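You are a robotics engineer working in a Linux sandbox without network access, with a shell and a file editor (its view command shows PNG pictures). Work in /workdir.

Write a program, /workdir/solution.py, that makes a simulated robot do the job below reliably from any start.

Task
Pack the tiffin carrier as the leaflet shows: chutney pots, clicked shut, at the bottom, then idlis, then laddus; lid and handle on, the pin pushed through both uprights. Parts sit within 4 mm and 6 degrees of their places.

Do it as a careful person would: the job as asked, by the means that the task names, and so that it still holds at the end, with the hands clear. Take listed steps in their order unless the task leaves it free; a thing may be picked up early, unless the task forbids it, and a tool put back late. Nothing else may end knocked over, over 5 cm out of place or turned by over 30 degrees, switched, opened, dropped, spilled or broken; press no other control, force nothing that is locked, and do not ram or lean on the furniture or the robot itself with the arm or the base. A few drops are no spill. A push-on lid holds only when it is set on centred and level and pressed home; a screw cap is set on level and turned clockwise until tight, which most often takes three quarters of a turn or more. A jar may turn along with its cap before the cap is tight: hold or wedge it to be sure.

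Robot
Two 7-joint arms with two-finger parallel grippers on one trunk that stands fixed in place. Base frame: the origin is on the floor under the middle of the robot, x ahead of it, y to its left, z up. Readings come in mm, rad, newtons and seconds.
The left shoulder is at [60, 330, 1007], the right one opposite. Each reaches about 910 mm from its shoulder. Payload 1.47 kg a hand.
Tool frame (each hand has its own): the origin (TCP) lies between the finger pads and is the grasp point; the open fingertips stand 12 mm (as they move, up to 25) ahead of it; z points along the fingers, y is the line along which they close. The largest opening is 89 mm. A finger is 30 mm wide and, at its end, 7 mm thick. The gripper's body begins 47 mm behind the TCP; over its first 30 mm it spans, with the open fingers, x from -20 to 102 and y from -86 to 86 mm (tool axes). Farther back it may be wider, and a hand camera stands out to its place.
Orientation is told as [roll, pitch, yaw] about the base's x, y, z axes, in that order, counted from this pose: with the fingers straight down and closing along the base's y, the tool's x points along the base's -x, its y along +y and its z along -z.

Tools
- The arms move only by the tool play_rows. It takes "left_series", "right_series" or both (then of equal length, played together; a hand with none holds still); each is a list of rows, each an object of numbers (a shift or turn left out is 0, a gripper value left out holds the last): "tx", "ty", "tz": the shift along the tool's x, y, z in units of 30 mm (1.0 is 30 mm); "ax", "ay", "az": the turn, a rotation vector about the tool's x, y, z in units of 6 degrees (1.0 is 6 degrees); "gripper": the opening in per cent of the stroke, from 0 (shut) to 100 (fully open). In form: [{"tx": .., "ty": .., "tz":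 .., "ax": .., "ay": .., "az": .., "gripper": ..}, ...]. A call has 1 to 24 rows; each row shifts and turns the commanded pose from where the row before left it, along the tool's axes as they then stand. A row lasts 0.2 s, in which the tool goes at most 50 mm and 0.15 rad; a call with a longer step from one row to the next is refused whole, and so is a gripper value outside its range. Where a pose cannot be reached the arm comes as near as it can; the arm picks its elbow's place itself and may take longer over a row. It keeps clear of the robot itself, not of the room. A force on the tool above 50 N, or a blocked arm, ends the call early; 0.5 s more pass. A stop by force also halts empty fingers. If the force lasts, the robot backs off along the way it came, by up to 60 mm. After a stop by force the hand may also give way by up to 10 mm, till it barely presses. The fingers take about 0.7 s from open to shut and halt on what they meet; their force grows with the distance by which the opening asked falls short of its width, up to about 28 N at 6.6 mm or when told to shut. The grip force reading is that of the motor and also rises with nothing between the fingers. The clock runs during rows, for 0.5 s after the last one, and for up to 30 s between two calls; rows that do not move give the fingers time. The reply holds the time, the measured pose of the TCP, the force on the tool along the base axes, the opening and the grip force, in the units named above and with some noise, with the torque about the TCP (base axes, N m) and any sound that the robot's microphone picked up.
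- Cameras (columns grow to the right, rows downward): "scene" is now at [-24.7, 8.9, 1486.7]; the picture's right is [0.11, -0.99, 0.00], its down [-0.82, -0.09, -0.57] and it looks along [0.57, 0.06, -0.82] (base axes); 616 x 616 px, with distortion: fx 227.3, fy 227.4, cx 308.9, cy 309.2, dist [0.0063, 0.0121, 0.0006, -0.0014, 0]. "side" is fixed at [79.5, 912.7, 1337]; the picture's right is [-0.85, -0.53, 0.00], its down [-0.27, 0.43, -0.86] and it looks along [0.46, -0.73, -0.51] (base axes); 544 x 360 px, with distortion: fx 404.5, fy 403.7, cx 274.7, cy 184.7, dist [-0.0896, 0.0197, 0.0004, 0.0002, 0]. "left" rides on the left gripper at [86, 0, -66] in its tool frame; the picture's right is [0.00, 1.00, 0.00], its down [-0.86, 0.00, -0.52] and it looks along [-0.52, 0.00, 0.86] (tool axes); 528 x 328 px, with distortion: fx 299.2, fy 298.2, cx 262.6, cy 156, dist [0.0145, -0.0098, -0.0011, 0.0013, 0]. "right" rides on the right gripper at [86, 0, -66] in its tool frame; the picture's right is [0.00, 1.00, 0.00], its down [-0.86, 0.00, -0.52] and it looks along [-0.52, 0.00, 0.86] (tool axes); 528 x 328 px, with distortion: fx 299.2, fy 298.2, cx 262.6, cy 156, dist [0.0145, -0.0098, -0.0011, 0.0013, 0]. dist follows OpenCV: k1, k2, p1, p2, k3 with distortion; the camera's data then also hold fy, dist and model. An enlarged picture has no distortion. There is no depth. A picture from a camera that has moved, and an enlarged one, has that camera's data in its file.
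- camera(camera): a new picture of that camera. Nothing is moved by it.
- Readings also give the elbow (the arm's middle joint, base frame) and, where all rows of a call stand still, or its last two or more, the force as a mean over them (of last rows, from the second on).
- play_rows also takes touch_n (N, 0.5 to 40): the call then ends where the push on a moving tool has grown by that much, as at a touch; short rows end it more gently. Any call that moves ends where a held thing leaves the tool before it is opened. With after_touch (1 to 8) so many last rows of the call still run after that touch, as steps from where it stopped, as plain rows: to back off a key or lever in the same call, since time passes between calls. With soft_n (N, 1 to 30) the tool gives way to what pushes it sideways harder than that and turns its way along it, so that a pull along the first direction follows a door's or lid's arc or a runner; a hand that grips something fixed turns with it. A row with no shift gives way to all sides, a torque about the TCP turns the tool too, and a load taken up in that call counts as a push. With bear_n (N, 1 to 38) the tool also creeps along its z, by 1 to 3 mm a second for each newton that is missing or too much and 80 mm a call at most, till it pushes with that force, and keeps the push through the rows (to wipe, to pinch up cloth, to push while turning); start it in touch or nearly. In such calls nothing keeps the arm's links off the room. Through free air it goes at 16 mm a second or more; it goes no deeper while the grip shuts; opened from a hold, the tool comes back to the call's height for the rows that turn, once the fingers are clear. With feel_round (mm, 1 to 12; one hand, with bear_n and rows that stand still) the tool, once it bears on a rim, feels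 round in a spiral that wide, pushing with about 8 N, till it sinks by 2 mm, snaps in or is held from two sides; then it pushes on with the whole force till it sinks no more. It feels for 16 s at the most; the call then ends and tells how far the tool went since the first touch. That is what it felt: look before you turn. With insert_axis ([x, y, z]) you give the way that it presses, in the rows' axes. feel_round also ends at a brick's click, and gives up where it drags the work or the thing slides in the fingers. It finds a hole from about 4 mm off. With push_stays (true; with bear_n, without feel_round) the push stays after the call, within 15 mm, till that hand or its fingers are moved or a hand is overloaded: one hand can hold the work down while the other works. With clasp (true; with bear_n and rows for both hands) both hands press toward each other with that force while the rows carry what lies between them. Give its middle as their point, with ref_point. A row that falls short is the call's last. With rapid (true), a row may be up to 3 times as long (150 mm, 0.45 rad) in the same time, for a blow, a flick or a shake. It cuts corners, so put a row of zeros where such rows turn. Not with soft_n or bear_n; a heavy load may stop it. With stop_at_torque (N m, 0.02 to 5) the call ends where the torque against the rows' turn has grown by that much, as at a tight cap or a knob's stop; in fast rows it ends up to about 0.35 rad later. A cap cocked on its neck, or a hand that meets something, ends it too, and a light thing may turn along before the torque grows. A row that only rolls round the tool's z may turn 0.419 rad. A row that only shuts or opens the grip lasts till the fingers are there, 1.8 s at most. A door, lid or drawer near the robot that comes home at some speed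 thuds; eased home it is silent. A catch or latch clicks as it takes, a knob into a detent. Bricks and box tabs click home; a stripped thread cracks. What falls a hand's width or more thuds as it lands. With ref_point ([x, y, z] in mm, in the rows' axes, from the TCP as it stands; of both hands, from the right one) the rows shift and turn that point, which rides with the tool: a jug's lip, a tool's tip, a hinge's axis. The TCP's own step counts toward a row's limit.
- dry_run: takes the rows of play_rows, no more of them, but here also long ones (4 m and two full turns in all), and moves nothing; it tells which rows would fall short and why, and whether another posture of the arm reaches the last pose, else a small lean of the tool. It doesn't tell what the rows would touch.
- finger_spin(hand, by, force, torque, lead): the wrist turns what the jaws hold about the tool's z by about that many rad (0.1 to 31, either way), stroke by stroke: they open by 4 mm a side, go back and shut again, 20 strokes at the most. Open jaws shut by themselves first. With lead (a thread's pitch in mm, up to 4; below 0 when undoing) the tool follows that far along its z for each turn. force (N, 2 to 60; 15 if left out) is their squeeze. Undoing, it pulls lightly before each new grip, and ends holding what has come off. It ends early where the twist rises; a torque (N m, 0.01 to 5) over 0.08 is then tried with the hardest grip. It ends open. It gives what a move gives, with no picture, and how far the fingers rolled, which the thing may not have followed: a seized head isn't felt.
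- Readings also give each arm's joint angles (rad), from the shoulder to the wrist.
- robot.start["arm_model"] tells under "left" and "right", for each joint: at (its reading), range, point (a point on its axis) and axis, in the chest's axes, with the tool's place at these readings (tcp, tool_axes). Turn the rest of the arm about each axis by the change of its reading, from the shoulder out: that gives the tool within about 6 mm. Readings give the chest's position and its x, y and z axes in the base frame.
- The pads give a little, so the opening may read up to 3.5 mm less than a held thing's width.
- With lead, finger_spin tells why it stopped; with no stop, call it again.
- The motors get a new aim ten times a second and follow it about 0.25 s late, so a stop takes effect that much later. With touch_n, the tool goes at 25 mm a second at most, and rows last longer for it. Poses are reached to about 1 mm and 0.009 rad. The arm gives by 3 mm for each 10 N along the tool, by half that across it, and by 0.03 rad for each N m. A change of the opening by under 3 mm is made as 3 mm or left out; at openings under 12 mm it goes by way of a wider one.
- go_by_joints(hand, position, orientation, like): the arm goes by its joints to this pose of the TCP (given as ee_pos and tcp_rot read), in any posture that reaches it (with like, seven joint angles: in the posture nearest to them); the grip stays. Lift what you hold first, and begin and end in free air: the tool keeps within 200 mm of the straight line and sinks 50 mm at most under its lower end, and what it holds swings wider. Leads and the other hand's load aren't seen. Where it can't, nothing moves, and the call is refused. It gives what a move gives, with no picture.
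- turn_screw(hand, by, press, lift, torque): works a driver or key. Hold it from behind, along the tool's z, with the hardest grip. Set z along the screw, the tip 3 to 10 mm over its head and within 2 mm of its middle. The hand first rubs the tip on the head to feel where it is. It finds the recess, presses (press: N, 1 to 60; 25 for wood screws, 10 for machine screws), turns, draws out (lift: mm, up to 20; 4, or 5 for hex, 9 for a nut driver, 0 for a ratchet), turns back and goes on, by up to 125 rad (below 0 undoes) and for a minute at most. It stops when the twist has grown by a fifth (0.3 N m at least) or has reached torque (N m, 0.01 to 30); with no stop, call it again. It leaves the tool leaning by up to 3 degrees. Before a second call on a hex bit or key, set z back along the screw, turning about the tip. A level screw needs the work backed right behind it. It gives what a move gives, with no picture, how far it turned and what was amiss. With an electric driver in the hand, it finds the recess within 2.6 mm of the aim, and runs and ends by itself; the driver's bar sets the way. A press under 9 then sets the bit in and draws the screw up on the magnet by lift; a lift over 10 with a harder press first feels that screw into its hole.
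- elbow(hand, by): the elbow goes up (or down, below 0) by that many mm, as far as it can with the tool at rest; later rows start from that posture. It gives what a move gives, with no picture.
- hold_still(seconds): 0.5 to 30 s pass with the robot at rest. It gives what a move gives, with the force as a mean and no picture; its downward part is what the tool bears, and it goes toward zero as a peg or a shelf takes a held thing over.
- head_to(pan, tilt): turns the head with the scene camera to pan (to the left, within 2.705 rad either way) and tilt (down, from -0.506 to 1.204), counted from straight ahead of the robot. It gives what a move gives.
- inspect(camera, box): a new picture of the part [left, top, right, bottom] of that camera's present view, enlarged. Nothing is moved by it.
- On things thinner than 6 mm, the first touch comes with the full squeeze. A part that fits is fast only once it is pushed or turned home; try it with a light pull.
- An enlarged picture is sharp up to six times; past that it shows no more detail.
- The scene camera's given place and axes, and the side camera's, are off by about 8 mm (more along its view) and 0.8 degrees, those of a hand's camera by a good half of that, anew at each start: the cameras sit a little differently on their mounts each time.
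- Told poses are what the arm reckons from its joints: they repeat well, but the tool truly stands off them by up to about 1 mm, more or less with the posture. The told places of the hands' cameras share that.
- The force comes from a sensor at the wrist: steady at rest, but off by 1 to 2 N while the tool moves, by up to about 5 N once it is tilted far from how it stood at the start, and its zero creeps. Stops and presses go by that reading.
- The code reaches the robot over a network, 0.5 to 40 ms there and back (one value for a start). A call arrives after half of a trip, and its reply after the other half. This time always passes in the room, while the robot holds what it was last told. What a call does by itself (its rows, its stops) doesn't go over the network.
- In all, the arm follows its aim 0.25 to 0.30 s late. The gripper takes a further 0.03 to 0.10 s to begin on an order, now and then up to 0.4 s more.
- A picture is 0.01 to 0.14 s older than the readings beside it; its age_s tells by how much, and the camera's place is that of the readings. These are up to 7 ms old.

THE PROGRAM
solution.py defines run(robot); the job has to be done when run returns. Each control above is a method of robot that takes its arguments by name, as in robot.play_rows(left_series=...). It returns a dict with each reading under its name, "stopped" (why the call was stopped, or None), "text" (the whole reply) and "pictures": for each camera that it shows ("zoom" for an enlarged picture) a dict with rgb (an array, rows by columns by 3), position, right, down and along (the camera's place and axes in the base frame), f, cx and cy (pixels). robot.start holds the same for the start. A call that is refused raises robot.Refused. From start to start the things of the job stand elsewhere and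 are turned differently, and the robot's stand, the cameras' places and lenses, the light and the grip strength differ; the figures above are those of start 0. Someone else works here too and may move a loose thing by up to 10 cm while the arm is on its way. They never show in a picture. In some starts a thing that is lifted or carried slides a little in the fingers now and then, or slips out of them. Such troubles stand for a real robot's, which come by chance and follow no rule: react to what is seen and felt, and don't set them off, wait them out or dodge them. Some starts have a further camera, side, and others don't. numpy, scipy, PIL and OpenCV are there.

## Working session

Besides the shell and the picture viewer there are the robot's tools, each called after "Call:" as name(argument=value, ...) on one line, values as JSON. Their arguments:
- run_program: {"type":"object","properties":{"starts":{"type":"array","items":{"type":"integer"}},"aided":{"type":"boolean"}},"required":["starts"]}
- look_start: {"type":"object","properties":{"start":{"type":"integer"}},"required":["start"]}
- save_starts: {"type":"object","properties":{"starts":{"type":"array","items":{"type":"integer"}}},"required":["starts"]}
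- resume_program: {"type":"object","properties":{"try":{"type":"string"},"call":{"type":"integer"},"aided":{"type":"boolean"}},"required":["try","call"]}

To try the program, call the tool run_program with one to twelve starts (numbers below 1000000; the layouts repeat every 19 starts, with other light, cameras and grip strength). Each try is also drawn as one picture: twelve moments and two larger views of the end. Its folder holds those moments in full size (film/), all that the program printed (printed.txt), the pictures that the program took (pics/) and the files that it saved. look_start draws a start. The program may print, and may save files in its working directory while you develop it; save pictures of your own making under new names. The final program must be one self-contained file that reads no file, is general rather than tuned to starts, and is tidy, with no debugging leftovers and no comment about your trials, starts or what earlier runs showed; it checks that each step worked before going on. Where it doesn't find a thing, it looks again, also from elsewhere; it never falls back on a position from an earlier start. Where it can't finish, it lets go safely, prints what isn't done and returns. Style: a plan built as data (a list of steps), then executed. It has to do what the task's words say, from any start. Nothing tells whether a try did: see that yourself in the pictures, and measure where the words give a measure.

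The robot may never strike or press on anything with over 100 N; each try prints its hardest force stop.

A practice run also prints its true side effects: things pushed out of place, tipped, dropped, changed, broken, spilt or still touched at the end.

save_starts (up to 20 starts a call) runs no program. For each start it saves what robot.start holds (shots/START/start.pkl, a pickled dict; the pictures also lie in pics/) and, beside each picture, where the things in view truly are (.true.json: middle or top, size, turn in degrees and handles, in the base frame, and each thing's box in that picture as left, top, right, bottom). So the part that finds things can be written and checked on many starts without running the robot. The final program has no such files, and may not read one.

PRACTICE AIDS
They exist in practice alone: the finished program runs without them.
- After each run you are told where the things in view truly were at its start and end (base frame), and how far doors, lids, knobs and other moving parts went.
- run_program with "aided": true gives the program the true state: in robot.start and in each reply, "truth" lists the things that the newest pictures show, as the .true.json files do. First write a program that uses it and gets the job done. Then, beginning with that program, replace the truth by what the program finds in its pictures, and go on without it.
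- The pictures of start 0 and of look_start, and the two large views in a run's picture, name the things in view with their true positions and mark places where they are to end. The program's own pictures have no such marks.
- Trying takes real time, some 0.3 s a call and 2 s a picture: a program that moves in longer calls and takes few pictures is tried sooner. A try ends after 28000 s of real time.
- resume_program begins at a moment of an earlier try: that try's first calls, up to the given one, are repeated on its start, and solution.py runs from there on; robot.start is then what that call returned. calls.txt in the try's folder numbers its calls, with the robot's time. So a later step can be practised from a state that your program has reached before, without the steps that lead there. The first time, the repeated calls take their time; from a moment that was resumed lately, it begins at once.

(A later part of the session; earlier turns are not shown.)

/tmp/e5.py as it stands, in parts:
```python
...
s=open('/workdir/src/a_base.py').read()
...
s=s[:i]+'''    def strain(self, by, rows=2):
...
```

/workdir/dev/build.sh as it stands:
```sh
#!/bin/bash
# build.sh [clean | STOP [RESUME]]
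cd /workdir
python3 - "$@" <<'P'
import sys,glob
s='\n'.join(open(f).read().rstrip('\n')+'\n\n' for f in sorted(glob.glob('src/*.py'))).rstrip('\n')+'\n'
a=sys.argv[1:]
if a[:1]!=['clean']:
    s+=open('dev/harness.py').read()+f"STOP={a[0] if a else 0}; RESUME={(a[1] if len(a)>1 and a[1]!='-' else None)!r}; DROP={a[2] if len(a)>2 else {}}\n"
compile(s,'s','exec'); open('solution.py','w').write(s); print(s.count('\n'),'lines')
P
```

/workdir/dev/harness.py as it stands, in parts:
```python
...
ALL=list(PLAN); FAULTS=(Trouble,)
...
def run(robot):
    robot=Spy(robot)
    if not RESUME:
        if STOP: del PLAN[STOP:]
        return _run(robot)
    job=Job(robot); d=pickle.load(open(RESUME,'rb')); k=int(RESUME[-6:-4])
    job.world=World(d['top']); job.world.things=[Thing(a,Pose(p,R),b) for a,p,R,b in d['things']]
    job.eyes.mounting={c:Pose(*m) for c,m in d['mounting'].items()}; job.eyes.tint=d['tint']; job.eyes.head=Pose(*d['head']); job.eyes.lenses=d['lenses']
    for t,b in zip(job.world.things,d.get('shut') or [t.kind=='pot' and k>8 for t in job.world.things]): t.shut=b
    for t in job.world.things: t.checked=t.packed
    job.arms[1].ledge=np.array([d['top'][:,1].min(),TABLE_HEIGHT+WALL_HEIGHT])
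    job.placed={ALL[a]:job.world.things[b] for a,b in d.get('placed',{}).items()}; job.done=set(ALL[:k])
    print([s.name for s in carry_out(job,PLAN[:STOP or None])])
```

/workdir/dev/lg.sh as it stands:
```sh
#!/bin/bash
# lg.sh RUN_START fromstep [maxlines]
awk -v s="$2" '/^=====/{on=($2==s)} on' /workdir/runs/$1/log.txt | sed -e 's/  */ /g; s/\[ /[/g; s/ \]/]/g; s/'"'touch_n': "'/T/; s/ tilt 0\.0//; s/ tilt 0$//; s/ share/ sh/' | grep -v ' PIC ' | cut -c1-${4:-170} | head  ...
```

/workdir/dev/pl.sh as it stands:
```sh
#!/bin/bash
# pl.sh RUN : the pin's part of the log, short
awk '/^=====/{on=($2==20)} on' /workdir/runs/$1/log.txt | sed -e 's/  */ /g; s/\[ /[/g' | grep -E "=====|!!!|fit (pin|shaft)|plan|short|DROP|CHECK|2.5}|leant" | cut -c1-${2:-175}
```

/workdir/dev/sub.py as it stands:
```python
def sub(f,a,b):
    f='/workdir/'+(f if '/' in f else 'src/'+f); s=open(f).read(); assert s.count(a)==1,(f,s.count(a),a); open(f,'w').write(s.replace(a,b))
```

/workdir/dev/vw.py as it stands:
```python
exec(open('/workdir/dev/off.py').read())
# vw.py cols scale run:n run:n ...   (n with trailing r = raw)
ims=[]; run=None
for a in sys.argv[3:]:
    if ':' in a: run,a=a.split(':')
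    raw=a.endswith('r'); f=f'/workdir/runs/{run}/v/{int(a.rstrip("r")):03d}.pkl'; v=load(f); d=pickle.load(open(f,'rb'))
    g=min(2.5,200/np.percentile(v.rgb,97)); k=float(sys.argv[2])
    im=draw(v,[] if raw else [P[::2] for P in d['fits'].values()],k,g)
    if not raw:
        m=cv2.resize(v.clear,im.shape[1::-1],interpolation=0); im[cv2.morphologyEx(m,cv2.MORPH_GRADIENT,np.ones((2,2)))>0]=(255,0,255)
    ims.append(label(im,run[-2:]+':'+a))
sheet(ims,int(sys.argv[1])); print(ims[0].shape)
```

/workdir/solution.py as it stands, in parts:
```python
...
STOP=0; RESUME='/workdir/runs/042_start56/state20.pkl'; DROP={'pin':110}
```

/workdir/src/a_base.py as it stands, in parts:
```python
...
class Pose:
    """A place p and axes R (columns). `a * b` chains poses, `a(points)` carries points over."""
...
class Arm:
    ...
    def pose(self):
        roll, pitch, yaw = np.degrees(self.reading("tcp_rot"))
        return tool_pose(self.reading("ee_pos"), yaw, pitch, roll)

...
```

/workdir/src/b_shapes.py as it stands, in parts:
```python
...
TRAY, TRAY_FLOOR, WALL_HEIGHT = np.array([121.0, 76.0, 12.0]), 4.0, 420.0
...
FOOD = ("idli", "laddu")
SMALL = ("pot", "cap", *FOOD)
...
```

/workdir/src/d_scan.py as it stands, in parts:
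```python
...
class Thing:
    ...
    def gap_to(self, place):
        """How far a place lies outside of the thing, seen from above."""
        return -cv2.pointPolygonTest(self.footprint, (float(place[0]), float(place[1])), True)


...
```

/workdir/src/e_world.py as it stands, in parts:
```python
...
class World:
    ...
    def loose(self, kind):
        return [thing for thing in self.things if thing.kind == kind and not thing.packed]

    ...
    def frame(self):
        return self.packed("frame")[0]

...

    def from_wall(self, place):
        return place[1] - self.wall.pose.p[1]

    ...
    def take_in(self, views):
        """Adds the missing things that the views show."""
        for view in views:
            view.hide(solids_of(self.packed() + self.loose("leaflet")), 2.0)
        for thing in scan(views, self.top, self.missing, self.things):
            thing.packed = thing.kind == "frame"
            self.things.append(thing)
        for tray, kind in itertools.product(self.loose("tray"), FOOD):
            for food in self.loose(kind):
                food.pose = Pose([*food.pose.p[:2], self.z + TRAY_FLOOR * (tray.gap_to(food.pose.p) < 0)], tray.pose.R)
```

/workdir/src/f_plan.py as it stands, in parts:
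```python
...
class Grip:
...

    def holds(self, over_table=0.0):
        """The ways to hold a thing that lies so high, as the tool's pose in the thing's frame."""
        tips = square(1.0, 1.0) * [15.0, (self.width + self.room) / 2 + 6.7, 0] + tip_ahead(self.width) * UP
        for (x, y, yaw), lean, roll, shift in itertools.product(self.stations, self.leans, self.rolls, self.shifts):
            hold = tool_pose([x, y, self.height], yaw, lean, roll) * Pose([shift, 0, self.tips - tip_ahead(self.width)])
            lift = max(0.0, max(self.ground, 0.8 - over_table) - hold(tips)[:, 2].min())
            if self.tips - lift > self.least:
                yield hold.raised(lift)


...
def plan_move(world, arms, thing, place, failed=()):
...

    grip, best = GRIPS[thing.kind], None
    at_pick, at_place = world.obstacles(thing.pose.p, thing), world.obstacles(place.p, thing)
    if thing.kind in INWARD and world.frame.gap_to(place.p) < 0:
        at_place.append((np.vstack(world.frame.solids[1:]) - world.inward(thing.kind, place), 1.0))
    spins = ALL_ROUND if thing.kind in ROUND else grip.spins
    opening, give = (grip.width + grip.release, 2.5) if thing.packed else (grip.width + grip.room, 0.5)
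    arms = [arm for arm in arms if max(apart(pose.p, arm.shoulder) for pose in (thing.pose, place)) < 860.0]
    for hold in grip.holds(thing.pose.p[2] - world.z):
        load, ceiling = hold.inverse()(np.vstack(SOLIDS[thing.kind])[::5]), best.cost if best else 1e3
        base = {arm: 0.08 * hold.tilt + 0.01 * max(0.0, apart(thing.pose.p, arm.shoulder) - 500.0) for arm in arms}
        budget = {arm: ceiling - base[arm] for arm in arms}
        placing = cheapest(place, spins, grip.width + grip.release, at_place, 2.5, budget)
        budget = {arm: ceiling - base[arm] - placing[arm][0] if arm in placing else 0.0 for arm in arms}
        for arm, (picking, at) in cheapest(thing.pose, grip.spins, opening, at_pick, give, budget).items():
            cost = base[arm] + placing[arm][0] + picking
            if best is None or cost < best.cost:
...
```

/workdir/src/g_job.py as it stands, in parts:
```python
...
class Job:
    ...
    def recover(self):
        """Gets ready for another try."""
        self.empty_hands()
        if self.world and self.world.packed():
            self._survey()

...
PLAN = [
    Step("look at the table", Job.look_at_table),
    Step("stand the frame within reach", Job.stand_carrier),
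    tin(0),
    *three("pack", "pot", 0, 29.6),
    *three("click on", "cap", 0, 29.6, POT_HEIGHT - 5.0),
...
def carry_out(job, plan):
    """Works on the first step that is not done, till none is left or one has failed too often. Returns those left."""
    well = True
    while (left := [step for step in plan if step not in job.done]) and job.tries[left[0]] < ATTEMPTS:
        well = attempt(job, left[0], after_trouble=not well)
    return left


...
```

```bash
cd /workdir; dev/pl.sh 045_start56
```

```text
===== 20 push the pin through try 0 call 0 t 0 cpu 1
 plan pin [325.6 -306.6 755.6] ('right', array([-91.1, 0. , -10. ]), array([-94.5, 0. , -10. ]), np.float64(3.5)) 0.1 s
 fit pin [325.7 -306.9 755.6] yaw 88.7 tilt 0.0 d [0.1 1.3 0. ] sup 0.83 share 0.62 ERR pin [0.4 -0.5 7.6] -88 tilt 90
 short 0.1
DROP
!!! TROUBLE dropped on purpose
===== 20 push the pin through try 1 call 12 t 893.1 cpu 2
 fit pin [327. -307.7 755.9] yaw 92.2 tilt 1.6 d [0.8 -0.7 0.2] sup 0.75 share 1.00 ERR pin [-1.9 -0.3 11. ] -6 tilt 92
 plan pin [327. -307.7 755.9] ('right', array([-87.8, 1.6, 0. ]), array([-95.1, 0. , 0. ]), np.float64(3.8)) 0.1 s
 fit pin [327.4 -307. 755.9] yaw 91.4 tilt 1.6 d [0.4 0.7 0. ] sup 0.79 share 0.62 ERR pin [-0.5 0.4 11. ] -7 tilt 92
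 short -0.8
 fit shaft [496.7 -172.9 904. ] yaw 84.8 tilt 1.2 d [-0. 0. 1.6] sup 0.47 share 0.95 ERR pin [0.4 0.3 8.5] -26 tilt 91
 fit shaft [496.7 -172.6 898.8] yaw 84.8 tilt 0.9 d [0. 0. -0.6] sup 0.60 share 0.96 ERR pin [0.4 0.6 5.9] -26 tilt 91
 fit pin [496.1 -172.8 902.3] yaw 84.4 tilt 0.2 d [0.9 -0.1 0. ] sup 0.64 share 0.37 ERR pin [0.4 1.3 8.2] -30 tilt 91
49 play r 24 {'touch_n': 2.5} t 964.8 [504.1 -97.1 913.3] [-94.2 0.1 0. ] F [0.1 -0.2 -0.6] w 15.6 27.7 E151,-292,1288 
50 play r 23 {'touch_n': 2.5} t 970.0 [509.8 -25. 913.2] [-94.3 0.2 0. ] F [0.1 0. -1.7] w 15.6 27.3 E182,-268,1271 
 fit pin [510.2 -21.5 902.1] yaw 85.3 tilt 0.0 d [-0.3 -0.2 0. ] sup 0.72 share 0.68 ERR pin [0.3 -0.2 9.1] -90 tilt 90
 CHECK push the pin through seen [-1.8 0.3 0. ] TRUE [73.2 0.4 -9.5] yaw 89.0 tilt 90 
```

```bash
cd /workdir; dev/build.sh 0 /workdir/runs/042_start56/state20.pkl "{'pin':'over'}"
```

```text
2401 lines
```

Call:
resume_program(try="042_start56", call=567, aided=true)

```text
start 56: the program ran to its end; ended at 1079 s after 118 calls; force stops 0; side effects: tiffin platter is still touched; picture: runs/046_start56/film.png
truly, at the start (base frame, mm): tiffin carrier frame middle [518.0, 61.0, 830.0], turned -96.0 degrees; tiffin tin middle [571.0, 278.0, 764.0], turned -42.0 degrees; tiffin tin middle [594.0, 496.0, 764.0], turned -110.0 degrees; tiffin tin middle [373.0, 439.0, 764.0], turned 79.0 degrees; green chutney pot middle [427.0, 320.0, 755.0], turned -176.0 degrees; small idli middle [632.0, -108.0, 755.0], turned -113.0 degrees; boondi laddu middle [562.0, -85.0, 761.0], turned -113.0 degrees; green chutney pot middle [441.0, 204.0, 755.0], turned -95.0 degrees; small idli middle [602.0, -179.0, 755.0], turned -113.0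 degrees; boondi laddu middle [535.0, -151.0, 761.0], turned -113.0 degrees; green chutney pot middle [402.0, 108.0, 755.0], turned -117.0 degrees; small idli middle [572.0, -250.0, 755.0], turned -113.0 degrees; boondi laddu middle [507.0, -218.0, 761.0], turned -113.0 degrees; tiffin lid middle [346.0, -31.0, 749.0], turned 91.0 degrees; tiffin handle middle [398.0, -286.0, 769.0], turned 82.0 degrees; tiffin locking pin middle [327.0, -232.0, 756.0], turned 177.0 degrees
truly, at the end (base frame, mm): tiffin carrier frame middle [517.0, 62.0, 830.0], turned -94.0 degrees; tiffin tin middle [517.0, 60.0, 768.0], turned -94.0 degrees; tiffin tin middle [518.0, 61.0, 856.0], turned -94.0 degrees; tiffin tin middle [518.0, 62.0, 812.0], turned 86.0 degrees; tiffin lid middle [517.0, 61.0, 884.0], turned 132.0 degrees; tiffin handle middle [518.0, 62.0, 923.0], turned -95.0 degrees; tiffin locking pin middle [574.0, -97.0, 752.0], turned -144.0 degrees; blue snack platter middle [571.0, -165.0, 744.0], turned -113.0 degrees; pin rest middle [327.0, -233.0, 749.0], turned -91.0 degrees; leaflet middle [823.0, 174.0, 873.0], turned -88.0 degrees
push the pin through: dropped on purpose
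push the pin through: the fingers met something on their way to the pin
push the pin through: the fingers met something on their way to the pin
push the pin through: the fingers met something on their way to the pin
push the pin through: the fingers met something on their way to the pin
push the pin through: the fingers met something on their way to the pin
push the pin through: the fingers met something on their way to the pin
['push the pin through', 'clear the hands']
```

```bash
cd /workdir; dev/pl.sh 046_start56; dev/build.sh 0 /workdir/runs/042_start61/state20.pkl "{'pin':130}"
```

```text
===== 20 push the pin through try 0 call 0 t 0 cpu 1
 plan pin [325.6 -306.6 755.6] ('right', array([-91.1, 0. , -10. ]), array([-94.5, 0. , -10. ]), np.float64(3.5)) 0.1 s
 fit pin [325.6 -307.1 755.6] yaw 88.8 tilt 0.0 d [-0. -0.5 0. ] sup 0.83 share 0.62 ERR pin [0.2 -0.6 7.6] -88 tilt 90
 short -0.2
DROP
!!! TROUBLE dropped on purpose
===== 20 push the pin through try 1 call 14 t 898.6 cpu 2
 fit pin [614.4 -157.7 752.4] yaw 124.6 tilt 0.4 d [1.1 0.3 -1.8] sup 0.83 share 1.00 ERR pin [0.1 0.6 9.9] 89 tilt 90
 plan pin [614.4 -157.7 752.4] ('right', array([-55.4, -0.4, -0. ]), array([-95.1, 0. , 0. ]), np.float64(4.3)) 0.1 s
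 fit pin [614.4 -157.6 752.4] yaw 124.6 tilt 0.4 d [-0. 0.1 -0. ] sup 0.83 share 0.62 ERR pin [0.1 0.7 9.9] 89 tilt 90
 short 3.0
!!! TROUBLE the fingers met something on their way to the pin
===== 20 push the pin through try 2 call 29 t 925.6 cpu 9
 fit pin [614.3 -157.5 752.2] yaw 124.7 tilt 0.2 d [-0.2 0.4 0.2] sup 0.82 share 1.00 ERR pin [-1.1 0.8 9.9] 89 tilt 90
 plan pin [614.3 -157.5 752.2] ('right', array([-55.3, -10.2, 0. ]), array([-95.1, -10. , 0. ]), np.float64(5.1)) 0.1 s
 fit pin [614.2 -157.6 752.2] yaw 124.5 tilt 0.2 d [-0.1 -0.1 -0. ] sup 0.86 share 0.58 ERR pin [-1. 0.8 9.9] 89 tilt 90
 short 3.3
!!! TROUBLE the fingers met something on their way to the pin
===== 20 push the pin through try 3 call 47 t 956.0 cpu 14
 fit pin [614.5 -157.7 752.3] yaw 124.7 tilt 0.3 d [0.9 0.3 -1.1] sup 0.85 share 1.00 ERR pin [-0.9 0.5 10. ] 89 tilt 90
 plan pin [614.5 -157.7 752.3] ('right', array([-55.3, -10.3, -10. ]), array([-95.2, -10. , -10. ]), np.float64(5.6)) 0.1 s
 fit pin [614.4 -157.8 752.3] yaw 124.4 tilt 0.3 d [-0. -0.1 0. ] sup 0.81 share 0.58 ERR pin [-0.7 0.6 10. ] 88 tilt 90
 short 2.7
!!! TROUBLE the fingers met something on their way to the pin
===== 20 push the pin through try 4 call 64 t 985.4 cpu 20
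 fit pin [614.4 -157.2 752.4] yaw 124.7 tilt 0.3 d [0.4 0.7 -0.4] sup 0.83 share 1.00 ERR pin [-1. 1. 10.] 89 tilt 90
 plan pin [614.4 -157.2 752.4] ('right', array([-55.3, -0.3, 10. ]), array([-95.2, 0. , 10. ]), np.float64(5.7)) 0.1 s
 fit pin [614.8 -157.8 752.4] yaw 124.5 tilt 0.3 d [-1.2 1. -0. ] sup 0.82 share 0.61 ERR pin [-0.4 0.6 10. ] 88 tilt 90
 short 2.7
!!! TROUBLE the fingers met something on their way to the pin
===== 20 push the pin through try 5 call 83 t 1018.7 cpu 27
 fit pin [614.9 -157.2 752.3] yaw 124.7 tilt 0.3 d [-0.7 1. 1.1] sup 0.84 share 1.00 ERR pin [-0.6 1. 10. ] 89 tilt 90
 plan pin [614.9 -157.2 752.3] ('right', array([-55.3, 19.7, -0. ]), array([-95.2, 20. , 0. ]), np.float64(5.8)) 0.1 s
 fit pin [615.6 -157.9 752.3] yaw 125.0 tilt 0.3 d [-0.9 0.9 -0. ] sup 0.68 share 0.72 ERR pin [-0.2 0.1 10. ] 89 tilt 90
 short 3.0
!!! TROUBLE the fingers met something on their way to the pin
===== 20 push the pin through try 6 call 101 t 1048.7 cpu 32
 fit pin [615.6 -157.4 752.3] yaw 124.7 tilt 0.3 d [-0.5 0.7 1.1] sup 0.84 share 1.00 ERR pin [-0.8 0.9 9.9] 89 tilt 90
 plan pin [615.6 -157.4 752.3] ('right', array([-55.3, -10.3, 10. ]), array([-95.3, -10. , 10. ]), np.float64(6.1)) 0.1 s
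 fit pin [615.7 -157.3 752.3] yaw 124.5 tilt 0.3 d [0.2 0.1 0. ] sup 0.85 share 0.58 ERR pin [-0.5 1.1 9.9] 88 tilt 90
 short 2.8
!!! TROUBLE the fingers met something on their way to the pin
2401 lines
```

Call:
resume_program(try="042_start61", call=609, aided=true)

```text
start 61: the program ran to its end; ended at 1276 s after 189 calls; force stops 0; side effects: tiffin pin on the floor; picture: runs/047_start61/film.png
truly, at the start (base frame, mm): tiffin carrier frame middle [704.0, 22.0, 830.0], turned 153.0 degrees; tiffin tin middle [731.0, 223.0, 764.0], turned 93.0 degrees; tiffin tin middle [729.0, 453.0, 764.0], turned 3.0 degrees; tiffin tin middle [541.0, 356.0, 764.0], turned -155.0 degrees; green chutney pot middle [619.0, 231.0, 755.0], turned -86.0 degrees; small idli middle [718.0, -120.0, 755.0], turned -91.0 degrees; boondi laddu middle [645.0, -123.0, 761.0], turned -91.0 degrees; green chutney pot middle [572.0, 135.0, 755.0], turned -83.0 degrees; small idli middle [716.0, -197.0, 755.0], turned -91.0 degrees; boondi laddu middle [643.0, -195.0, 761.0], turned -91.0 degrees; green chutney pot middle [576.0, 48.0, 755.0], turned -84.0 degrees; small idli middle [715.0, -274.0, 755.0], turned -91.0 degrees; boondi laddu middle [642.0, -267.0, 761.0], turned -91.0 degrees; tiffin lid middle [473.0, -81.0, 749.0], turned -37.0 degrees; tiffin handle middle [640.0, -422.0, 769.0], turned 42.0 degrees; tiffin locking pin middle [495.0, -282.0, 756.0], turned -167.0 degrees
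truly, at the end (base frame, mm): tiffin carrier frame middle [563.0, 43.0, 830.0], turned 88.0 degrees; tiffin tin middle [563.0, 43.0, 768.0], turned 87.0 degrees; tiffin tin middle [563.0, 42.0, 856.0], turned -93.0 degrees; tiffin tin middle [564.0, 42.0, 812.0], turned 88.0 degrees; green chutney pot middle [548.0, 18.0, 763.0], turned 2.0 degrees; small idli middle [593.0, 41.0, 803.0], turned -146.0 degrees; boondi laddu middle [587.0, 42.0, 854.0], turned -111.0 degrees; green chutney pot middle [551.0, 69.0, 763.0], turned -55.0 degrees; small idli middle [549.0, 68.0, 803.0], turned 46.0 degrees; boondi laddu middle [551.0, 62.0, 855.0], turned -99.0 degrees; green chutney pot middle [593.0, 41.0, 763.0], turned -58.0 degrees; small idli middle [549.0, 18.0, 803.0], turned -158.0 degrees; boondi laddu middle [550.0, 22.0, 854.0], turned -50.0 degrees; tiffin lid middle [562.0, 43.0, 884.0], turned 140.0 degrees; tiffin handle middle [563.0, 43.0, 923.0], turned 88.0 degrees; tiffin locking pin middle [360.0, -351.0, 6.0], turned 31.0 degrees
push the pin through: dropped on purpose
push the pin through: no pin was found
push the pin through: no pin was found
push the pin through: no pin was found
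push the pin through: the pin is not seen clearly
push the pin through: no pin was found
push the pin through: no pin was found
['push the pin through', 'clear the hands']
```

```bash
cd /workdir; dev/pl.sh 047_start61
```

```text
===== 20 push the pin through try 0 call 0 t 0 cpu 1
 plan pin [514.1 -351.3 755.3] ('right', array([-74.7, 0. , 0. ]), array([-92.2, 0. , 0. ]), np.float64(2.8)) 0.1 s
 fit pin [515.3 -353. 755.3] yaw 105.2 tilt 0.0 d [-0.4 1.6 0. ] sup 0.81 share 0.63 ERR pin [0.8 0.9 7.3] -88 tilt 90
 short 0.1
DROP
!!! TROUBLE dropped on purpose
===== 20 push the pin through try 1 call 10 t 949.5 cpu 1
!!! TROUBLE no pin was found
===== 20 push the pin through try 2 call 43 t 1013.8 cpu 23
!!! TROUBLE no pin was found
===== 20 push the pin through try 3 call 76 t 1074.6 cpu 41
!!! TROUBLE no pin was found
===== 20 push the pin through try 4 call 107 t 1132.1 cpu 58
 fit pin [833.6 652.7 745.1] yaw 0.1 tilt 0.7 d [0. 0.2 -0.1] sup 0.31 share 1.00 
!!! TROUBLE the pin is not seen clearly
===== 20 push the pin through try 5 call 121 t 1162.7 cpu 64
!!! TROUBLE no pin was found
===== 20 push the pin through try 6 call 154 t 1220.4 cpu 79
!!! TROUBLE no pin was found
```

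```bash
cd /workdir; python3 - <<'E'
exec(open('dev/sub.py').read())
sub('e_world.py','''    def from_wall(self, place):''','''    def floor_at(self, place):
        return self.z + TRAY_FLOOR * any(tray.gap_to(place) < 0 for tray in self.loose("tray"))

    def from_wall(self, place):''')
sub('e_world.py','''        for tray, kind in itertools.product(self.loose("tray"), FOOD):
            for food in self.loose(kind):
                food.pose = Pose([*food.pose.p[:2], self.z + TRAY_FLOOR * (tray.gap_to(food.pose.p) < 0)], tray.pose.R)
''','''        for tray, kind in itertools.product(self.loose("tray"), SMALL):
            for thing in self.loose(kind):
                thing.pose = Pose([*thing.pose.p[:2], self.floor_at(thing.pose.p)], tray.pose.R)
''')
sub('f_plan.py','grip.holds(thing.pose.p[2] - world.z)','grip.holds(thing.pose.p[2] - world.floor_at(thing.pose.p))')
sub('f_plan.py','''    def holds(self, over_table=0.0):
        """The ways to hold a thing that lies so high, as the tool's pose in the thing's frame."""''','''    def holds(self, over_floor=0.0):
        """The ways to hold a thing that lies so high over the table or the tray, as the tool's pose in its frame."""''')
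sub('f_plan.py','0.8 - over_table','0.8 - over_floor')
E
grep -n "===== 18" runs/042_start63/log.txt | head -2;  dev/build.sh 0 /workdir/runs/042_start56/state20.pkl "{'pin':'over'}"
```

```text
865:===== 18 put the lid on try 0 call 508 t 788.8 cpu 79
888:===== 18 put the lid on try 1 call 522 t 819.6 cpu 80
2404 lines
```

Call:
resume_program(try="042_start56", call=567, aided=true)

```text
start 56: the program ran to its end; ended at 972 s after 56 calls; force stops 0; side effects: none; picture: runs/048_start56/film.png
truly, at the start (base frame, mm): tiffin carrier frame middle [518.0, 61.0, 830.0], turned -96.0 degrees; tiffin tin middle [571.0, 278.0, 764.0], turned -42.0 degrees; tiffin tin middle [594.0, 496.0, 764.0], turned -110.0 degrees; tiffin tin middle [373.0, 439.0, 764.0], turned 79.0 degrees; green chutney pot middle [427.0, 320.0, 755.0], turned -176.0 degrees; small idli middle [632.0, -108.0, 755.0], turned -113.0 degrees; boondi laddu middle [562.0, -85.0, 761.0], turned -113.0 degrees; green chutney pot middle [441.0, 204.0, 755.0], turned -95.0 degrees; small idli middle [602.0, -179.0, 755.0], turned -113.0 degrees; boondi laddu middle [535.0, -151.0, 761.0], turned -113.0 degrees; green chutney pot middle [402.0, 108.0, 755.0], turned -117.0 degrees; small idli middle [572.0, -250.0, 755.0], turned -113.0 degrees; boondi laddu middle [507.0, -218.0, 761.0], turned -113.0 degrees; tiffin lid middle [346.0, -31.0, 749.0], turned 91.0 degrees; tiffin handle middle [398.0, -286.0, 769.0], turned 82.0 degrees; tiffin locking pin middle [327.0, -232.0, 756.0], turned 177.0 degrees
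truly, at the end (base frame, mm): tiffin carrier frame middle [517.0, 62.0, 830.0], turned -94.0 degrees; tiffin tin middle [517.0, 60.0, 768.0], turned -94.0 degrees; tiffin tin middle [518.0, 61.0, 856.0], turned -94.0 degrees; tiffin tin middle [518.0, 62.0, 812.0], turned 86.0 degrees; tiffin lid middle [517.0, 61.0, 884.0], turned 132.0 degrees; tiffin handle middle [518.0, 62.0, 923.0], turned -95.0 degrees; tiffin locking pin middle [516.0, 54.0, 901.0], turned -4.0 degrees
push the pin through: dropped on purpose
[]
```

```bash
cd /workdir; dev/pl.sh 048_start56; dev/lg.sh 042_start63 18 24
```

```text
===== 20 push the pin through try 0 call 0 t 0 cpu 1
 plan pin [325.6 -306.6 755.6] ('right', array([-91.1, 0. , -10. ]), array([-94.5, 0. , -10. ]), np.float64(3.5)) 0.1 s
 fit pin [325.5 -307. 755.6] yaw 88.7 tilt 0.0 d [-0.1 -0.4 0. ] sup 0.82 share 0.62 ERR pin [0.2 -0.5 7.6] -88 tilt 90
 short -0.3
DROP
!!! TROUBLE dropped on purpose
===== 20 push the pin through try 1 call 14 t 898.5 cpu 2
 fit pin [549.2 -178.8 751.9] yaw 107.4 tilt 0.2 d [-1.7 1.1 1.5] sup 0.82 share 1.00 ERR pin [-0.1 1.3 9.6] -88 tilt 90
 plan pin [549.2 -178.8 751.9] ('right', array([-72.6, -0.2, -0. ]), array([-95.2, 0. , 0. ]), np.float64(2.8)) 0.0 s
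 fit pin [549.2 -179.7 751.9] yaw 107.3 tilt 0.2 d [0. 0.7 -0. ] sup 0.86 share 0.62 ERR pin [0.1 0.4 9.6] -88 tilt 90
 short 0.5
 fit shaft [497.1 -173.1 902.7] yaw 84.9 tilt 0.2 d [0. 0. 1.] sup 0.56 share 0.95 ERR pin [-0.3 0.1 10.9] -89 tilt 90
 fit shaft [497.1 -172.9 897.8] yaw 84.9 tilt 1.7 d [0. 0. -2.4] sup 0.33 share 0.96 ERR pin [-0.2 0.3 8.1] -89 tilt 90
 fit pin [496.6 -173.1 901.6] yaw 84.1 tilt 0.1 d [0.3 -0. -0. ] sup 0.66 share 0.38 ERR pin [0.2 0. 9.5] -90 tilt 90
44 play r 24 {'touch_n': 2.5} t 949.8 [504.1 -97.6 920. ] [-94.3 -0.2 0.1] F [0.5 -0.4 -0.6] w 15.6 27.6 E152,-301,1287 
45 play r 23 {'touch_n': 2.5} t 955.0 [509.7 -25.3 920. ] [-94.4 -0.2 0.1] F [0.5 -0.1 -0.6] w 15.6 28.1 E189,-282,1271 
 fit pin [510. -20.7 902.1] yaw 85.2 tilt 0.0 d [-0.4 0.5 0. ] sup 0.74 share 0.69 ERR pin [0.3 -0.5 11.1] 89 tilt 90
 CHECK push the pin through seen [-1. 0.4 0. ] TRUE [74.1 0.4 -11.5] yaw -90.0 tilt 90 
===== 18 put the lid on try 0 call 508 t 788.8 cpu 79
 plan lid [368.1 -85.3 740.5] ('left', array([-120., 0., 0.]), array([42.5, 0. , 0.]), np.float64(1.3)) 0.5 s
509 play r 14 t 792.9 [380.7 -340.6 1201.1] [-119.8 0.1 -0.1] F [0.7 -0.2 -0.2] w 88.8 0.0 E-7,-284,1294 
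510 play l 13 t 796.3 [560.9 41.5 983.2] [42.5 0.3 0.2] F [-0.2 0.1 0.] w 59.6 0.0 E206,274,1261 
511 hold [-0.3, 0.0, 0.1] 0.0 [0.2, -0.3, 0.1] 0.1 
 fit rim [561. 44.8 832.5] yaw 84.2 d [0. -0.1 0.] sup 0.84 sh 1.00 ERR tin [-1. 0.8 0.5] -4
 fit upright [561. 44.3 740.5] yaw -92.5 d [0. 0.8 0.] sup 0.53 sh 0.66 ERR frame [-1. 1.3 0.5] 0
513 play l 24 t 802.8 [397.3 -65.6 963.4] [-150.3 -0.1 0.2] F [0. 0.1 0.1] w 63.6 0.1 E130,258,1287 
514 play l 5 t 804.3 [368. -85.1 959.9] [-120.1 0.1 0.2] F [-0.1 0.1 0.] w 63.6 0.1 E125,254,1288 
515 play l 6 t 806.1 [367.7 -85.6 830.2] [-120.1 0.1 0.1] F [-0.1 0.3 0.3] w 63.6 0.1 E158,222,1265 
516 hold [-0.2, 0.2, 0.2] 0.1 [0.3, -0.1, 0.1] 0.2 
 fit lid [368.1 -85. 740.5] yaw 0.0 d [0. -0.2 0.] sup 0.90 sh 1.00 ERR lid [0.1 1. 0.5] -87
518 play l 10 {T4.0} t 810.5 [367.6 -85.7 775.8] [-120.2 0.1 0.1] F [0. -0.1 0.2] w 63.6 0.1 E176,201,1248 
 short 0.9
519 play l 2 t 812.2 [368.1 -85.8 776.] [-119.9 0. 0.1] F [0. -0.2 2.4] w 47.6 27.0 E176,201,1248 
520 play l 5 t 813.8 [368.2 -86.1 830.9] [-119.9 -0.1 0.1] F [-0.3 0.1 -0.8] w 47.6 26.8 E158,222,1265 
521 play l 6 t 815.5 [368.1 -85. 968.6] [-119.9 0. 0.] F [-0.2 0.1 -1.] w 47.6 26.7 E123,255,1288 
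522 play l 24 t 819.6 [485.9 -6. 968.9] [119.5 -0.2 0.3] F [0.1 -0.2 0.2] w 0.0 21.8 E165,266,1277 ['heard: thud', 'stopped in row 18 the held thing left the tool; the co
!!! TROUBLE the left hand was stopped on its way: stopped in row 18 (left hand): the held thing left the tool; the commanded pose is now the measured one
===== 18 put the lid on try 1 call 522 t 819.6 cpu 80
523 play l 13 t 822.8 [379.4 339.8 1199.4] [120. 0. -0.1] F [0.1 0.2 0.1] w 0.0 21.1 E-13,349,1295 
 fit rim [561.8 45. 832.5] yaw 84.2 d [1.4 -0.3 0.] sup 0.87 sh 0.33 ERR tin [-1.2 1. 0.5] -4
 fit upright [562.5 43.6 740.5] yaw -92.2 d [0.6 -1. 0.] sup 0.61 sh 0.33 ERR frame [0.5 0.6 0.5] -0
527 play l 12 t 832.2 [588.5 105.4 1023.1] [99.9 19.8 0.1] F [-0.2 -0.1 -0.1] w 88.8 0.1 E165,297,1284 
```

```bash
cd /workdir; python3 - <<'E'
exec(open('dev/sub.py').read())
sub('dev/harness.py',"    print([s.name for s in carry_out(job,PLAN[:STOP or None])])","    if 'lost' in DROP: job.lost_at=np.array(DROP['lost'],float); job.tries[ALL[k]]=1; STATE['job']=job; job.recover()\n    print([s.name for s in carry_out(job,PLAN[:STOP or None])])")
E
dev/build.sh 0 /workdir/runs/042_start63/state18.pkl "{'lost':(486,-6,950)}"
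```

```text
2405 lines
```

Call:
resume_program(try="042_start63", call=522, aided=true)

```text
start 63: the program ran to its end; ended at 1060 s after 153 calls; force stops 0; side effects: none; picture: runs/049_start63/film.png
truly, at the start (base frame, mm): tiffin carrier frame middle [562.0, 43.0, 830.0], turned 87.0 degrees; tiffin tin middle [580.0, 225.0, 764.0], turned -26.0 degrees; tiffin tin middle [645.0, 413.0, 764.0], turned -57.0 degrees; tiffin tin middle [440.0, 415.0, 764.0], turned 103.0 degrees; green chutney pot middle [458.0, 102.0, 755.0], turned -1.0 degrees; small idli middle [577.0, -94.0, 755.0], turned -93.0 degrees; boondi laddu middle [504.0, -95.0, 761.0], turned -93.0 degrees; green chutney pot middle [363.0, 143.0, 755.0], turned -2.0 degrees; small idli middle [573.0, -170.0, 755.0], turned -93.0 degrees; boondi laddu middle [500.0, -167.0, 761.0], turned -93.0 degrees; green chutney pot middle [459.0, 38.0, 755.0], turned -84.0 degrees; small idli middle [569.0, -247.0, 755.0], turned -93.0 degrees; boondi laddu middle [496.0, -239.0, 761.0], turned -93.0 degrees; tiffin lid middle [368.0, -86.0, 749.0], turned 87.0 degrees; tiffin handle middle [693.0, -311.0, 769.0], turned -90.0 degrees; tiffin locking pin middle [375.0, -281.0, 756.0], turned -160.0 degrees
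truly, at the end (base frame, mm): tiffin carrier frame middle [455.0, 188.0, 830.0], turned 91.0 degrees; tiffin tin middle [455.0, 188.0, 768.0], turned -88.0 degrees; tiffin tin middle [455.0, 188.0, 812.0], turned 91.0 degrees; tiffin tin middle [456.0, 189.0, 856.0], turned -89.0 degrees; green chutney pot middle [439.0, 214.0, 763.0], turned -16.0 degrees; small idli middle [484.0, 189.0, 803.0], turned -143.0 degrees; boondi laddu middle [480.0, 189.0, 854.0], turned -107.0 degrees; green chutney pot middle [441.0, 162.0, 763.0], turned 89.0 degrees; small idli middle [440.0, 213.0, 803.0], turned -167.0 degrees; boondi laddu middle [443.0, 210.0, 854.0], turned -151.0 degrees; green chutney pot middle [485.0, 188.0, 763.0], turned -123.0 degrees; small idli middle [441.0, 162.0, 803.0], turned -47.0 degrees; boondi laddu middle [444.0, 167.0, 854.0], turned -48.0 degrees; tiffin lid middle [456.0, 189.0, 884.0], turned 147.0 degrees; tiffin handle middle [454.0, 188.0, 923.0], turned -89.0 degrees; tiffin locking pin middle [455.0, 177.0, 901.0], turned -180.0 degrees
put the lid on: no lid was found
push the pin through: the pin is not seen to sit in its place
push the pin through: the pin is not seen to sit in its place
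[]
```

```bash
cd /workdir; dev/lg.sh 049_start63 18 200 | grep -v hold | grep -A40 -m1 "T4.0" | head -60
```

```text
39 play l 9 {T4.0} t 874.6 [566. 108.8 913.2] [177.2 0. -0.2] F [-0.1 -0.1 0.3] w 25.6 0.1 E192,275,1267 
 short 0.2
40 play l 2 t 875.9 [565.8 107.7 912.9] [177.3 0. -0.1] F [-0.9 -2.3 0.5] w 2.8 24.6 E192,275,1268 
41 play l 24 t 881.3 [456.5 246.6 918.6] [180. 0.2 0.1] F [0. -0.2 -10.5] w 3.6 24.7 E66,331,1305 
42 play l 8 {T4.0} t 882.5 [456.9 245.8 916.4] [179.9 0.1 0.2] F [0. -0.3 -10.] w 3.2 24.4 E67,330,1305 ['stopped in row 3 ']
 short 4.4
43 play l 2 t 883.6 [456.4 246. 917.5] [179.9 0.1 0.2] F [-0.2 0. 0.5] w 26.0 0.1 E67,330,1305 
44 play l 4 t 885.0 [455.8 245.5 990.] [180. 0.2 0.2] F [-0.3 -0.1 0.5] w 26.0 0.0 E44,335,1304 
 fit rim [455.8 184.5 832.5] yaw 86.7 d [-0.3 1.5 0.] sup 0.23 sh 0.99 ERR tin [-2.2 -3.5 0.5] -3
 fit rim [457.2 189.7 832.5] yaw 86.7 d [-0.1 0. 0.] sup 0.77 sh 0.98 ERR tin [-0.8 1.7 0.5] -3
 fit upright [456.3 187.9 740.5] yaw -90.3 d [-0.2 0.2 0.] sup 0.45 sh 1.00 ERR frame [-0.7 0.9 0.5] -0
!!! TROUBLE no lid was found
===== 18 put the lid on try 2 call 46 t 886.0 cpu 8
47 play l 10 t 888.7 [380. 339.2 1200.4] [-119.8 0.1 0.] F [-0.2 -0.1 -0.6] w 26.0 0.1 E-13,330,1296 
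 fit rim [457.1 189.3 832.5] yaw 86.4 d [-0.1 -0.3 0.] sup 0.94 sh 0.60 ERR tin [-0.9 1.3 0.5] -4
 fit rim [457.1 189.3 832.5] yaw 86.4 d [0.5 0.3 0.] sup 0.94 sh 0.60 ERR tin [-0.9 1.3 0.5] -4
 fit upright [457.6 188.3 740.5] yaw -89.9 d [0.2 0. 0.] sup 0.61 sh 0.50 ERR frame [0.6 1.3 0.5] 0
 plan lid [439.2 4.9 740.5] ('left', array([15., 0., 0.]), array([120.1, 0. , 0.]), np.float64(1.2)) 0.7 s
51 play l 18 t 899.8 [458. 188.2 983.7] [120. -0.2 -0.3] F [-0.4 -0.2 0.2] w 60.0 0.0 E64,332,1305 
 fit rim [457.4 188.8 832.5] yaw 86.8 d [0.3 -0.5 0.] sup 0.69 sh 1.00 ERR tin [-0.6 0.8 0.5] -3
 fit rim [457.4 188.8 832.5] yaw 86.8 d [0.3 -0. 0.] sup 0.69 sh 1.00 ERR tin [-0.6 0.8 0.5] -3
 fit upright [456.6 188.1 740.5] yaw -90.3 d [-0. 0.3 0.] sup 0.49 sh 1.00 ERR frame [-0.4 1.1 0.5] -0
54 play l 17 t 904.9 [438.7 4.6 957.9] [15.1 0.2 0.2] F [-0.5 -0.1 0.2] w 64.0 0.1 E126,277,1291 
55 play l 6 t 906.7 [439.2 5.2 829.4] [15.2 0.2 0.2] F [-0.4 0. 0.1] w 64.0 0.2 E163,246,1272 
 fit lid [439.4 5.5 740.5] yaw 0.0 d [0.2 0.6 0.] sup 0.78 sh 1.00 ERR lid [0.4 1.5 0.5] -40
 fit lid [439.4 5.5 740.5] yaw 0.0 d [0.2 0.1 0.] sup 0.78 sh 1.00 ERR lid [0.4 1.5 0.5] -40
58 play l 10 {T4.0} t 911.0 [439.4 5.7 774.7] [14.7 -0.3 0.1] F [-0.4 -0.3 0.2] w 64.0 0.1 E187,229,1257 
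 short -0.2
59 play l 2 t 912.8 [439.4 5.7 774.8] [14.7 -0.3 0.1] F [-0.3 -0.1 0.5] w 48.0 27.5 E187,229,1257 
60 play l 5 t 914.3 [439.1 5.7 830.3] [14.7 -0.3 0.] F [-0.4 -0.3 -0.8] w 48.0 27.1 E162,248,1274 
61 play l 6 t 916.1 [439.5 6. 968.] [14.7 0. -0.1] F [-0.4 0. -0.9] w 48.0 27.1 E123,280,1294 
62 play l 16 t 919.9 [456.6 188.4 967.5] [119.3 -0.1 0.1] F [-0.3 -0.2 -0.8] w 48.0 26.1 E66,329,1304 
 held lid moved [-0.7 0.2 0.] turn [0. 0.1 0.] sure 0.43 ERR lid [-0. 0.2 1.1] -41 tilt 0 WAS lid [-0.2 0.9 1.1] -41
 fit rim [457.4 189. 832.5] yaw 86.5 d [-0. 0.1 0.] sup 0.62 sh 0.30 ERR tin [-0.6 1. 0.5] -4
 fit rim [457.4 189. 832.5] yaw 86.5 d [-0. 0.1 0.] sup 0.62 sh 0.30 ERR tin [-0.6 1. 0.5] -4
 fit upright [456.6 188.3 740.5] yaw -90.3 d [0. 0.1 0.] sup 0.64 sh 0.50 ERR frame [-0.4 1.3 0.5] -0
67 play l 1 t 922.9 [456.6 189.2 968.2] [119.2 -0.1 0.1] F [-0.4 -0.2 -0.7] w 48.0 26.9 E66,329,1305 
68 play l 14 {T4.0} t 926.8 [457. 189.3 910.] [119.4 -0.3 0.] F [-0.4 -0.1 0.4] w 48.0 26.3 E85,321,1302 ['stopped in row 13 ']
 short 0.2
69 play l 2 t 927.9 [457. 189.3 910.] [119.4 -0.3 0.] F [-0.3 -0.1 0.3] w 64.0 0.1 E85,321,1302 
70 play l 5 t 929.5 [456.9 189.4 964.7] [119.4 -0.3 0.] F [-0.5 -0.3 0.3] w 64.0 0.0 E67,328,1305 
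```

```bash
cd /workdir; awk '/^=====/{on=($2==20)} on' runs/049_start63/log.txt | sed -e 's/  */ /g; s/\[ /[/g' | grep -v -E "hold|PIC aim|fit lid" | cut -c1-170
```

```text
===== 20 push the pin through try 0 call 99 t 974.9 cpu 17
 plan pin [403.3 -349.7 756.5] ('right', array([-68., 0., 0.]), array([-90.2, 0. , 0. ]), np.float64(3.2)) 0.1 s
100 play r 12 t 978.1 [378.2 -195.2 993.9] [-41. -0.1 -0.1] F [0.3 -0.3 0.2] w 34.4 0.0 E5,-394,1292 
101 play r 14 t 981.5 [404.7 -355.5 825.4] [-68. -0.3 -0.2] F [0.3 -0.3 0.2] w 34.4 0.1 E64,-359,1302 
103 PIC right
 fit pin [402.8 -350.1 756.5] yaw 112.0 tilt 0.0 d [-0.6 1.2 0. ] sup 0.77 share 0.63 ERR pin [-0.1 0. 8.5] -88 tilt 90
104 play r 10 {'touch_n': 4.0} t 985.9 [405.5 -354.1 768.2] [-67.9 0.1 0.1] F [0.2 0.1 0. ] w 34.4 0.0 E123,-327,1298 
 short -0.3
105 play r 2 t 987.2 [405.5 -354.1 768.1] [-67.9 0.1 0.1] F [0.4 -0.1 0.3] w 15.6 26.6 E123,-327,1298 
106 play r 5 t 988.8 [405.1 -354.3 824. ] [-68. 0.1 0.1] F [0.1 -0.2 -0.1] w 15.6 26.6 E66,-358,1303 
107 play r 7 t 990.8 [405.3 -354.4 991.8] [-67.9 0.1 0. ] F [0.2 0.1 -0.1] w 15.6 27.3 E-17,-394,1287 
108 play r 16 t 994.6 [456.5 -53.6 1017.9] [-90.1 0.5 0. ] F [0.3 0. -0.1] w 15.6 27.3 E106,-296,1299 
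109 PIC scene
 fit plate [458.5 188.6 894.5] yaw 89.3 tilt 0.0 d [0.2 0. 0. ] sup 0.55 share 0.93 ERR handle [1.5 0.6 0.5] 0 tilt 0
110 play r 5 t 996.4 [456. -52.6 914.4] [-90.6 0.3 0.2] F [0.1 0.1 0.2] w 15.6 27.4 E125,-282,1293 
111 PIC scene
 fit plate [458.4 188.5 894.5] yaw 89.3 tilt 0.0 d [0.2 -0. 0. ] sup 0.54 share 0.93 ERR handle [1.4 0.5 0.5] 0 tilt 0
 fit shaft [456.1 -47.8 901.7] yaw 89.3 tilt 1.3 d [0. 0. -1.2] sup 0.44 share 0.77 ERR pin [0. -0.3 8.3] 8 tilt 90
 fit shaft [456.1 -47.8 906.2] yaw 89.3 tilt 0.1 d [-0. -0. 1.8] sup 0.80 share 0.77 ERR pin [0. -0.3 11.1] 8 tilt 90
112 play l 11 t 999.4 [422.3 158.6 1102.8] [179.9 30. -0.4] F [-0.4 0.4 0. ] w 88.8 0.1 E-83,325,1266 
114 PIC left
115 play l 11 t 1003.2 [380.3 339.6 1200.5] [-119.8 0.2 -0.3] F [-0.2 -0.3 0.1] w 88.8 0.1 E-10,300,1295 
 fit plate [455.4 188.8 894.5] yaw 89.5 tilt 0.0 d [-0.3 -0.5 0. ] sup 0.60 share 0.89 ERR handle [-1.6 0.8 0.5] 0 tilt 0
 fit pin [454.9 -47.8 902.8] yaw 89.2 tilt 0.2 d [0.3 0. 0. ] sup 0.75 share 0.37 ERR pin [-1.1 -0.3 8.1] 13 tilt 90
116 play r 1 t 1004.1 [455. -52.5 914.5] [-90.5 0.2 0.2] F [0.2 -0.3 -0.2] w 15.6 26.7 E125,-281,1293 
118 play r 24 {'touch_n': 2.5} t 1010.5 [454.8 24.8 914.7] [-90.2 0.1 0.2] F [1.1 -0.4 0. ] w 15.6 27.0 E151,-247,1278 
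119 play r 24 {'touch_n': 2.5} t 1015.8 [455.3 102.3 914.5] [-90.1 0.1 0.2] F [0.5 -0.4 -0.2] w 15.6 26.7 E172,-202,1252 
120 PIC scene
 fit plate [458.5 188.6 894.5] yaw 89.5 tilt 0.0 d [0.3 -0. 0. ] sup 0.53 share 0.71 ERR handle [1.5 0.6 0.5] 0 tilt 0
121 play r 2 t 1017.1 [455.3 102.3 914.5] [-90.1 0.1 0.2] F [0. 0. -0.1] w 27.2 0.1 E173,-203,1251 
122 play r 5 t 1018.7 [455.1 101.8 970.1] [-90.1 0.2 0.2] F [0.1 -0.3 -0.1] w 27.2 0.1 E166,-210,1258 
123 play r 1 t 1019.5 [455.2 101.6 992.7] [-90.1 0.1 0.2] F [0.4 -0.2 -0.3] w 27.2 0.0 E166,-213,1258 
124 play r 15 t 1023.0 [379.4 -339.8 1201. ] [-120.1 -0.1 -0.1] F [-0.2 -0.4 -0.6] w 27.2 0.0 E-7,-390,1291 
125 play l 7 t 1025.0 [470.4 225.6 1093.8] [-100. 0. -0.3] F [-0.6 -0.2 0.1] w 88.8 0.1 E54,304,1303 
127 PIC left
128 play l 7 t 1028.0 [379.2 340.2 1200.2] [-119.7 -0.1 0.3] F [-0.5 0. 0.2] w 88.8 0.0 E-11,301,1293 
 fit plate [455.8 187.7 894.5] yaw 89.4 tilt 0.0 d [0.1 0.2 0. ] sup 0.75 share 0.50 ERR handle [-1.2 -0.3 0.5] 0 tilt 0
 fit pin [454.9 110.9 903. ] yaw 89.4 tilt 0.0 d [-0.2 0.9 0. ] sup 0.68 share 0.57 ERR handle [-1.3 -2.6 9. ] 0 tilt 0
 CHECK push the pin through seen [5.4 0.2 0. ] TRUE [83.2 0. -8.5] yaw -1.0 tilt 0 FAR
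!!! TROUBLE the pin is not seen to sit in its place
===== 20 push the pin through try 1 call 128 t 1028.0 cpu 19
129 PIC scene
130 PIC scene
131 PIC scene
 fit plate [456.9 188.3 894.5] yaw 86.7 tilt 0.0 d [-0.3 0.6 0. ] sup 0.51 share 0.41 ERR handle [-0.1 0.3 0.5] -2 tilt 0
132 play l 7 t 1031.7 [467.4 225.4 1093.4] [-100.1 0.4 -0.4] F [-0.2 -0.1 0.4] w 88.8 0.1 E51,304,1303 
134 PIC left
135 play l 7 t 1034.7 [380.4 340.5 1200. ] [-119.9 -0.1 -0.1] F [-0.3 0.2 -0.3] w 88.8 0.1 E-10,301,1295 
 fit plate [456.4 187.7 894.5] yaw 89.4 tilt 0.0 d [0.2 0.1 0. ] sup 0.74 share 0.53 ERR handle [-0.6 -0.3 0.5] 0 tilt 0
 fit pin [455.4 111.2 903. ] yaw 89.3 tilt 0.0 d [-0.2 -0.3 0. ] sup 0.72 share 0.56 ERR handle [-0.7 -2.3 9. ] 0 tilt 0
 CHECK push the pin through seen [5.7 0.2 0. ] TRUE [83.2 0. -8.5] yaw -1.0 tilt 0 FAR
!!! TROUBLE the pin is not seen to sit in its place
===== 20 push the pin through try 2 call 135 t 1034.7 cpu 20
136 PIC scene
137 PIC scene
138 PIC scene
 fit plate [456.9 188.2 894.5] yaw 86.6 tilt 0.0 d [-0.3 0.6 0. ] sup 0.51 share 0.41 ERR handle [-0.1 0.2 0.5] -2 tilt 0
 CHECK push the pin through seen [5.7 0.2 -0. ] TRUE [83.2 0. -8.5] yaw -1.0 tilt 0 FAR
 plan pin [452.2 111.9 903. ] ('right', array([-93.5, -10. , 0. ]), array([-93.4, -10. , 0. ]), np.float64(12.8)) 0.1 s
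139 play r 15 t 1039.6 [452.2 109.6 995.5] [-93.7 -9.9 0.1] F [0.4 -0.1 0.3] w 27.2 0.0 E184,-178,1231 
140 play r 1 t 1040.4 [452.5 108.7 969.7] [-93.4 -10. 0.1] F [-0.2 -0.3 0.4] w 27.2 0.1 E185,-179,1231 
142 PIC right
 fit pin [455.3 109.6 903. ] yaw 92.8 tilt 0.0 d [-0.1 0.9 0. ] sup 0.52 share 0.61 ERR pin [-4.3 2. 10. ] -86 tilt 90
143 play r 13 {'touch_n': 4.0} t 1045.3 [455.7 106.1 915.2] [-87.2 -10.1 0. ] F [0. -1.4 0.9] w 27.2 0.0 E188,-178,1228 
 short 0.4
144 play r 2 t 1046.4 [456.9 106.4 914.9] [-88. -10.1 0.2] F [2.5 -0.8 0.3] w 16.4 27.3 E189,-177,1227 
145 play r 4 {'touch_n': 3.0} t 1047.8 [455.8 101.5 915.1] [-87.8 -10. 0.1] F [3.1 1.2 0.1] w 16.0 27.1 E187,-181,1231 
 short 0.7
146 play r 2 t 1049.0 [454.7 101.5 915.3] [-87.3 -10. 0.1] F [0.1 -0.3 0.3] w 28.4 0.1 E186,-182,1232 
147 play r 5 t 1050.5 [455.1 101.1 969.9] [-87.3 -10. 0.2] F [-0.3 -0.1 -0.1] w 28.4 0.1 E183,-186,1237 
148 play r 1 t 1051.3 [454.9 100.5 994.9] [-87.3 -10. 0.1] F [-0.2 -0.4 0.2] w 28.4 0.0 E181,-187,1237 
149 play r 15 t 1054.9 [381.1 -340.8 1200.2] [-119.6 0.1 0.1] F [0.2 -0.2 0.1] w 28.4 0.0 E-7,-386,1290 
150 play l 7 t 1056.9 [467.2 225.7 1092.8] [-100.3 0. -0.2] F [-0.3 -0.2 -0.3] w 88.8 0.3 E50,303,1303 
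152 PIC left
153 play l 7 t 1060.0 [379.4 339.9 1199.7] [-120.3 0.2 -0.1] F [-0.3 -0.2 0. ] w 88.8 0.1 E-12,302,1295 
 fit plate [453.8 188.4 894.5] yaw 91.0 tilt 0.0 d [-0.4 -0.5 0. ] sup 0.68 share 0.54 ERR handle [-0.2 0.4 0.5] 0 tilt 0
 fit pin [455.2 106.6 903. ] yaw 91.3 tilt 0.0 d [-0.2 0.3 0. ] sup 0.73 share 0.59 ERR pin [-1.5 4. 10. ] -89 tilt 90
 CHECK push the pin through seen [0.3 0.2 0. ] TRUE [71.2 0.2 -9.5] yaw 89.0 tilt 90 
```

```bash
cd /workdir; python3 dev/vw.py 2 1.3 049_start63:152 152r 114 048_start56:$(grep 'PIC left' runs/048_start56/log.txt | tail -1 | cut -d' ' -f1)
```

```text
(426, 686, 3)
```

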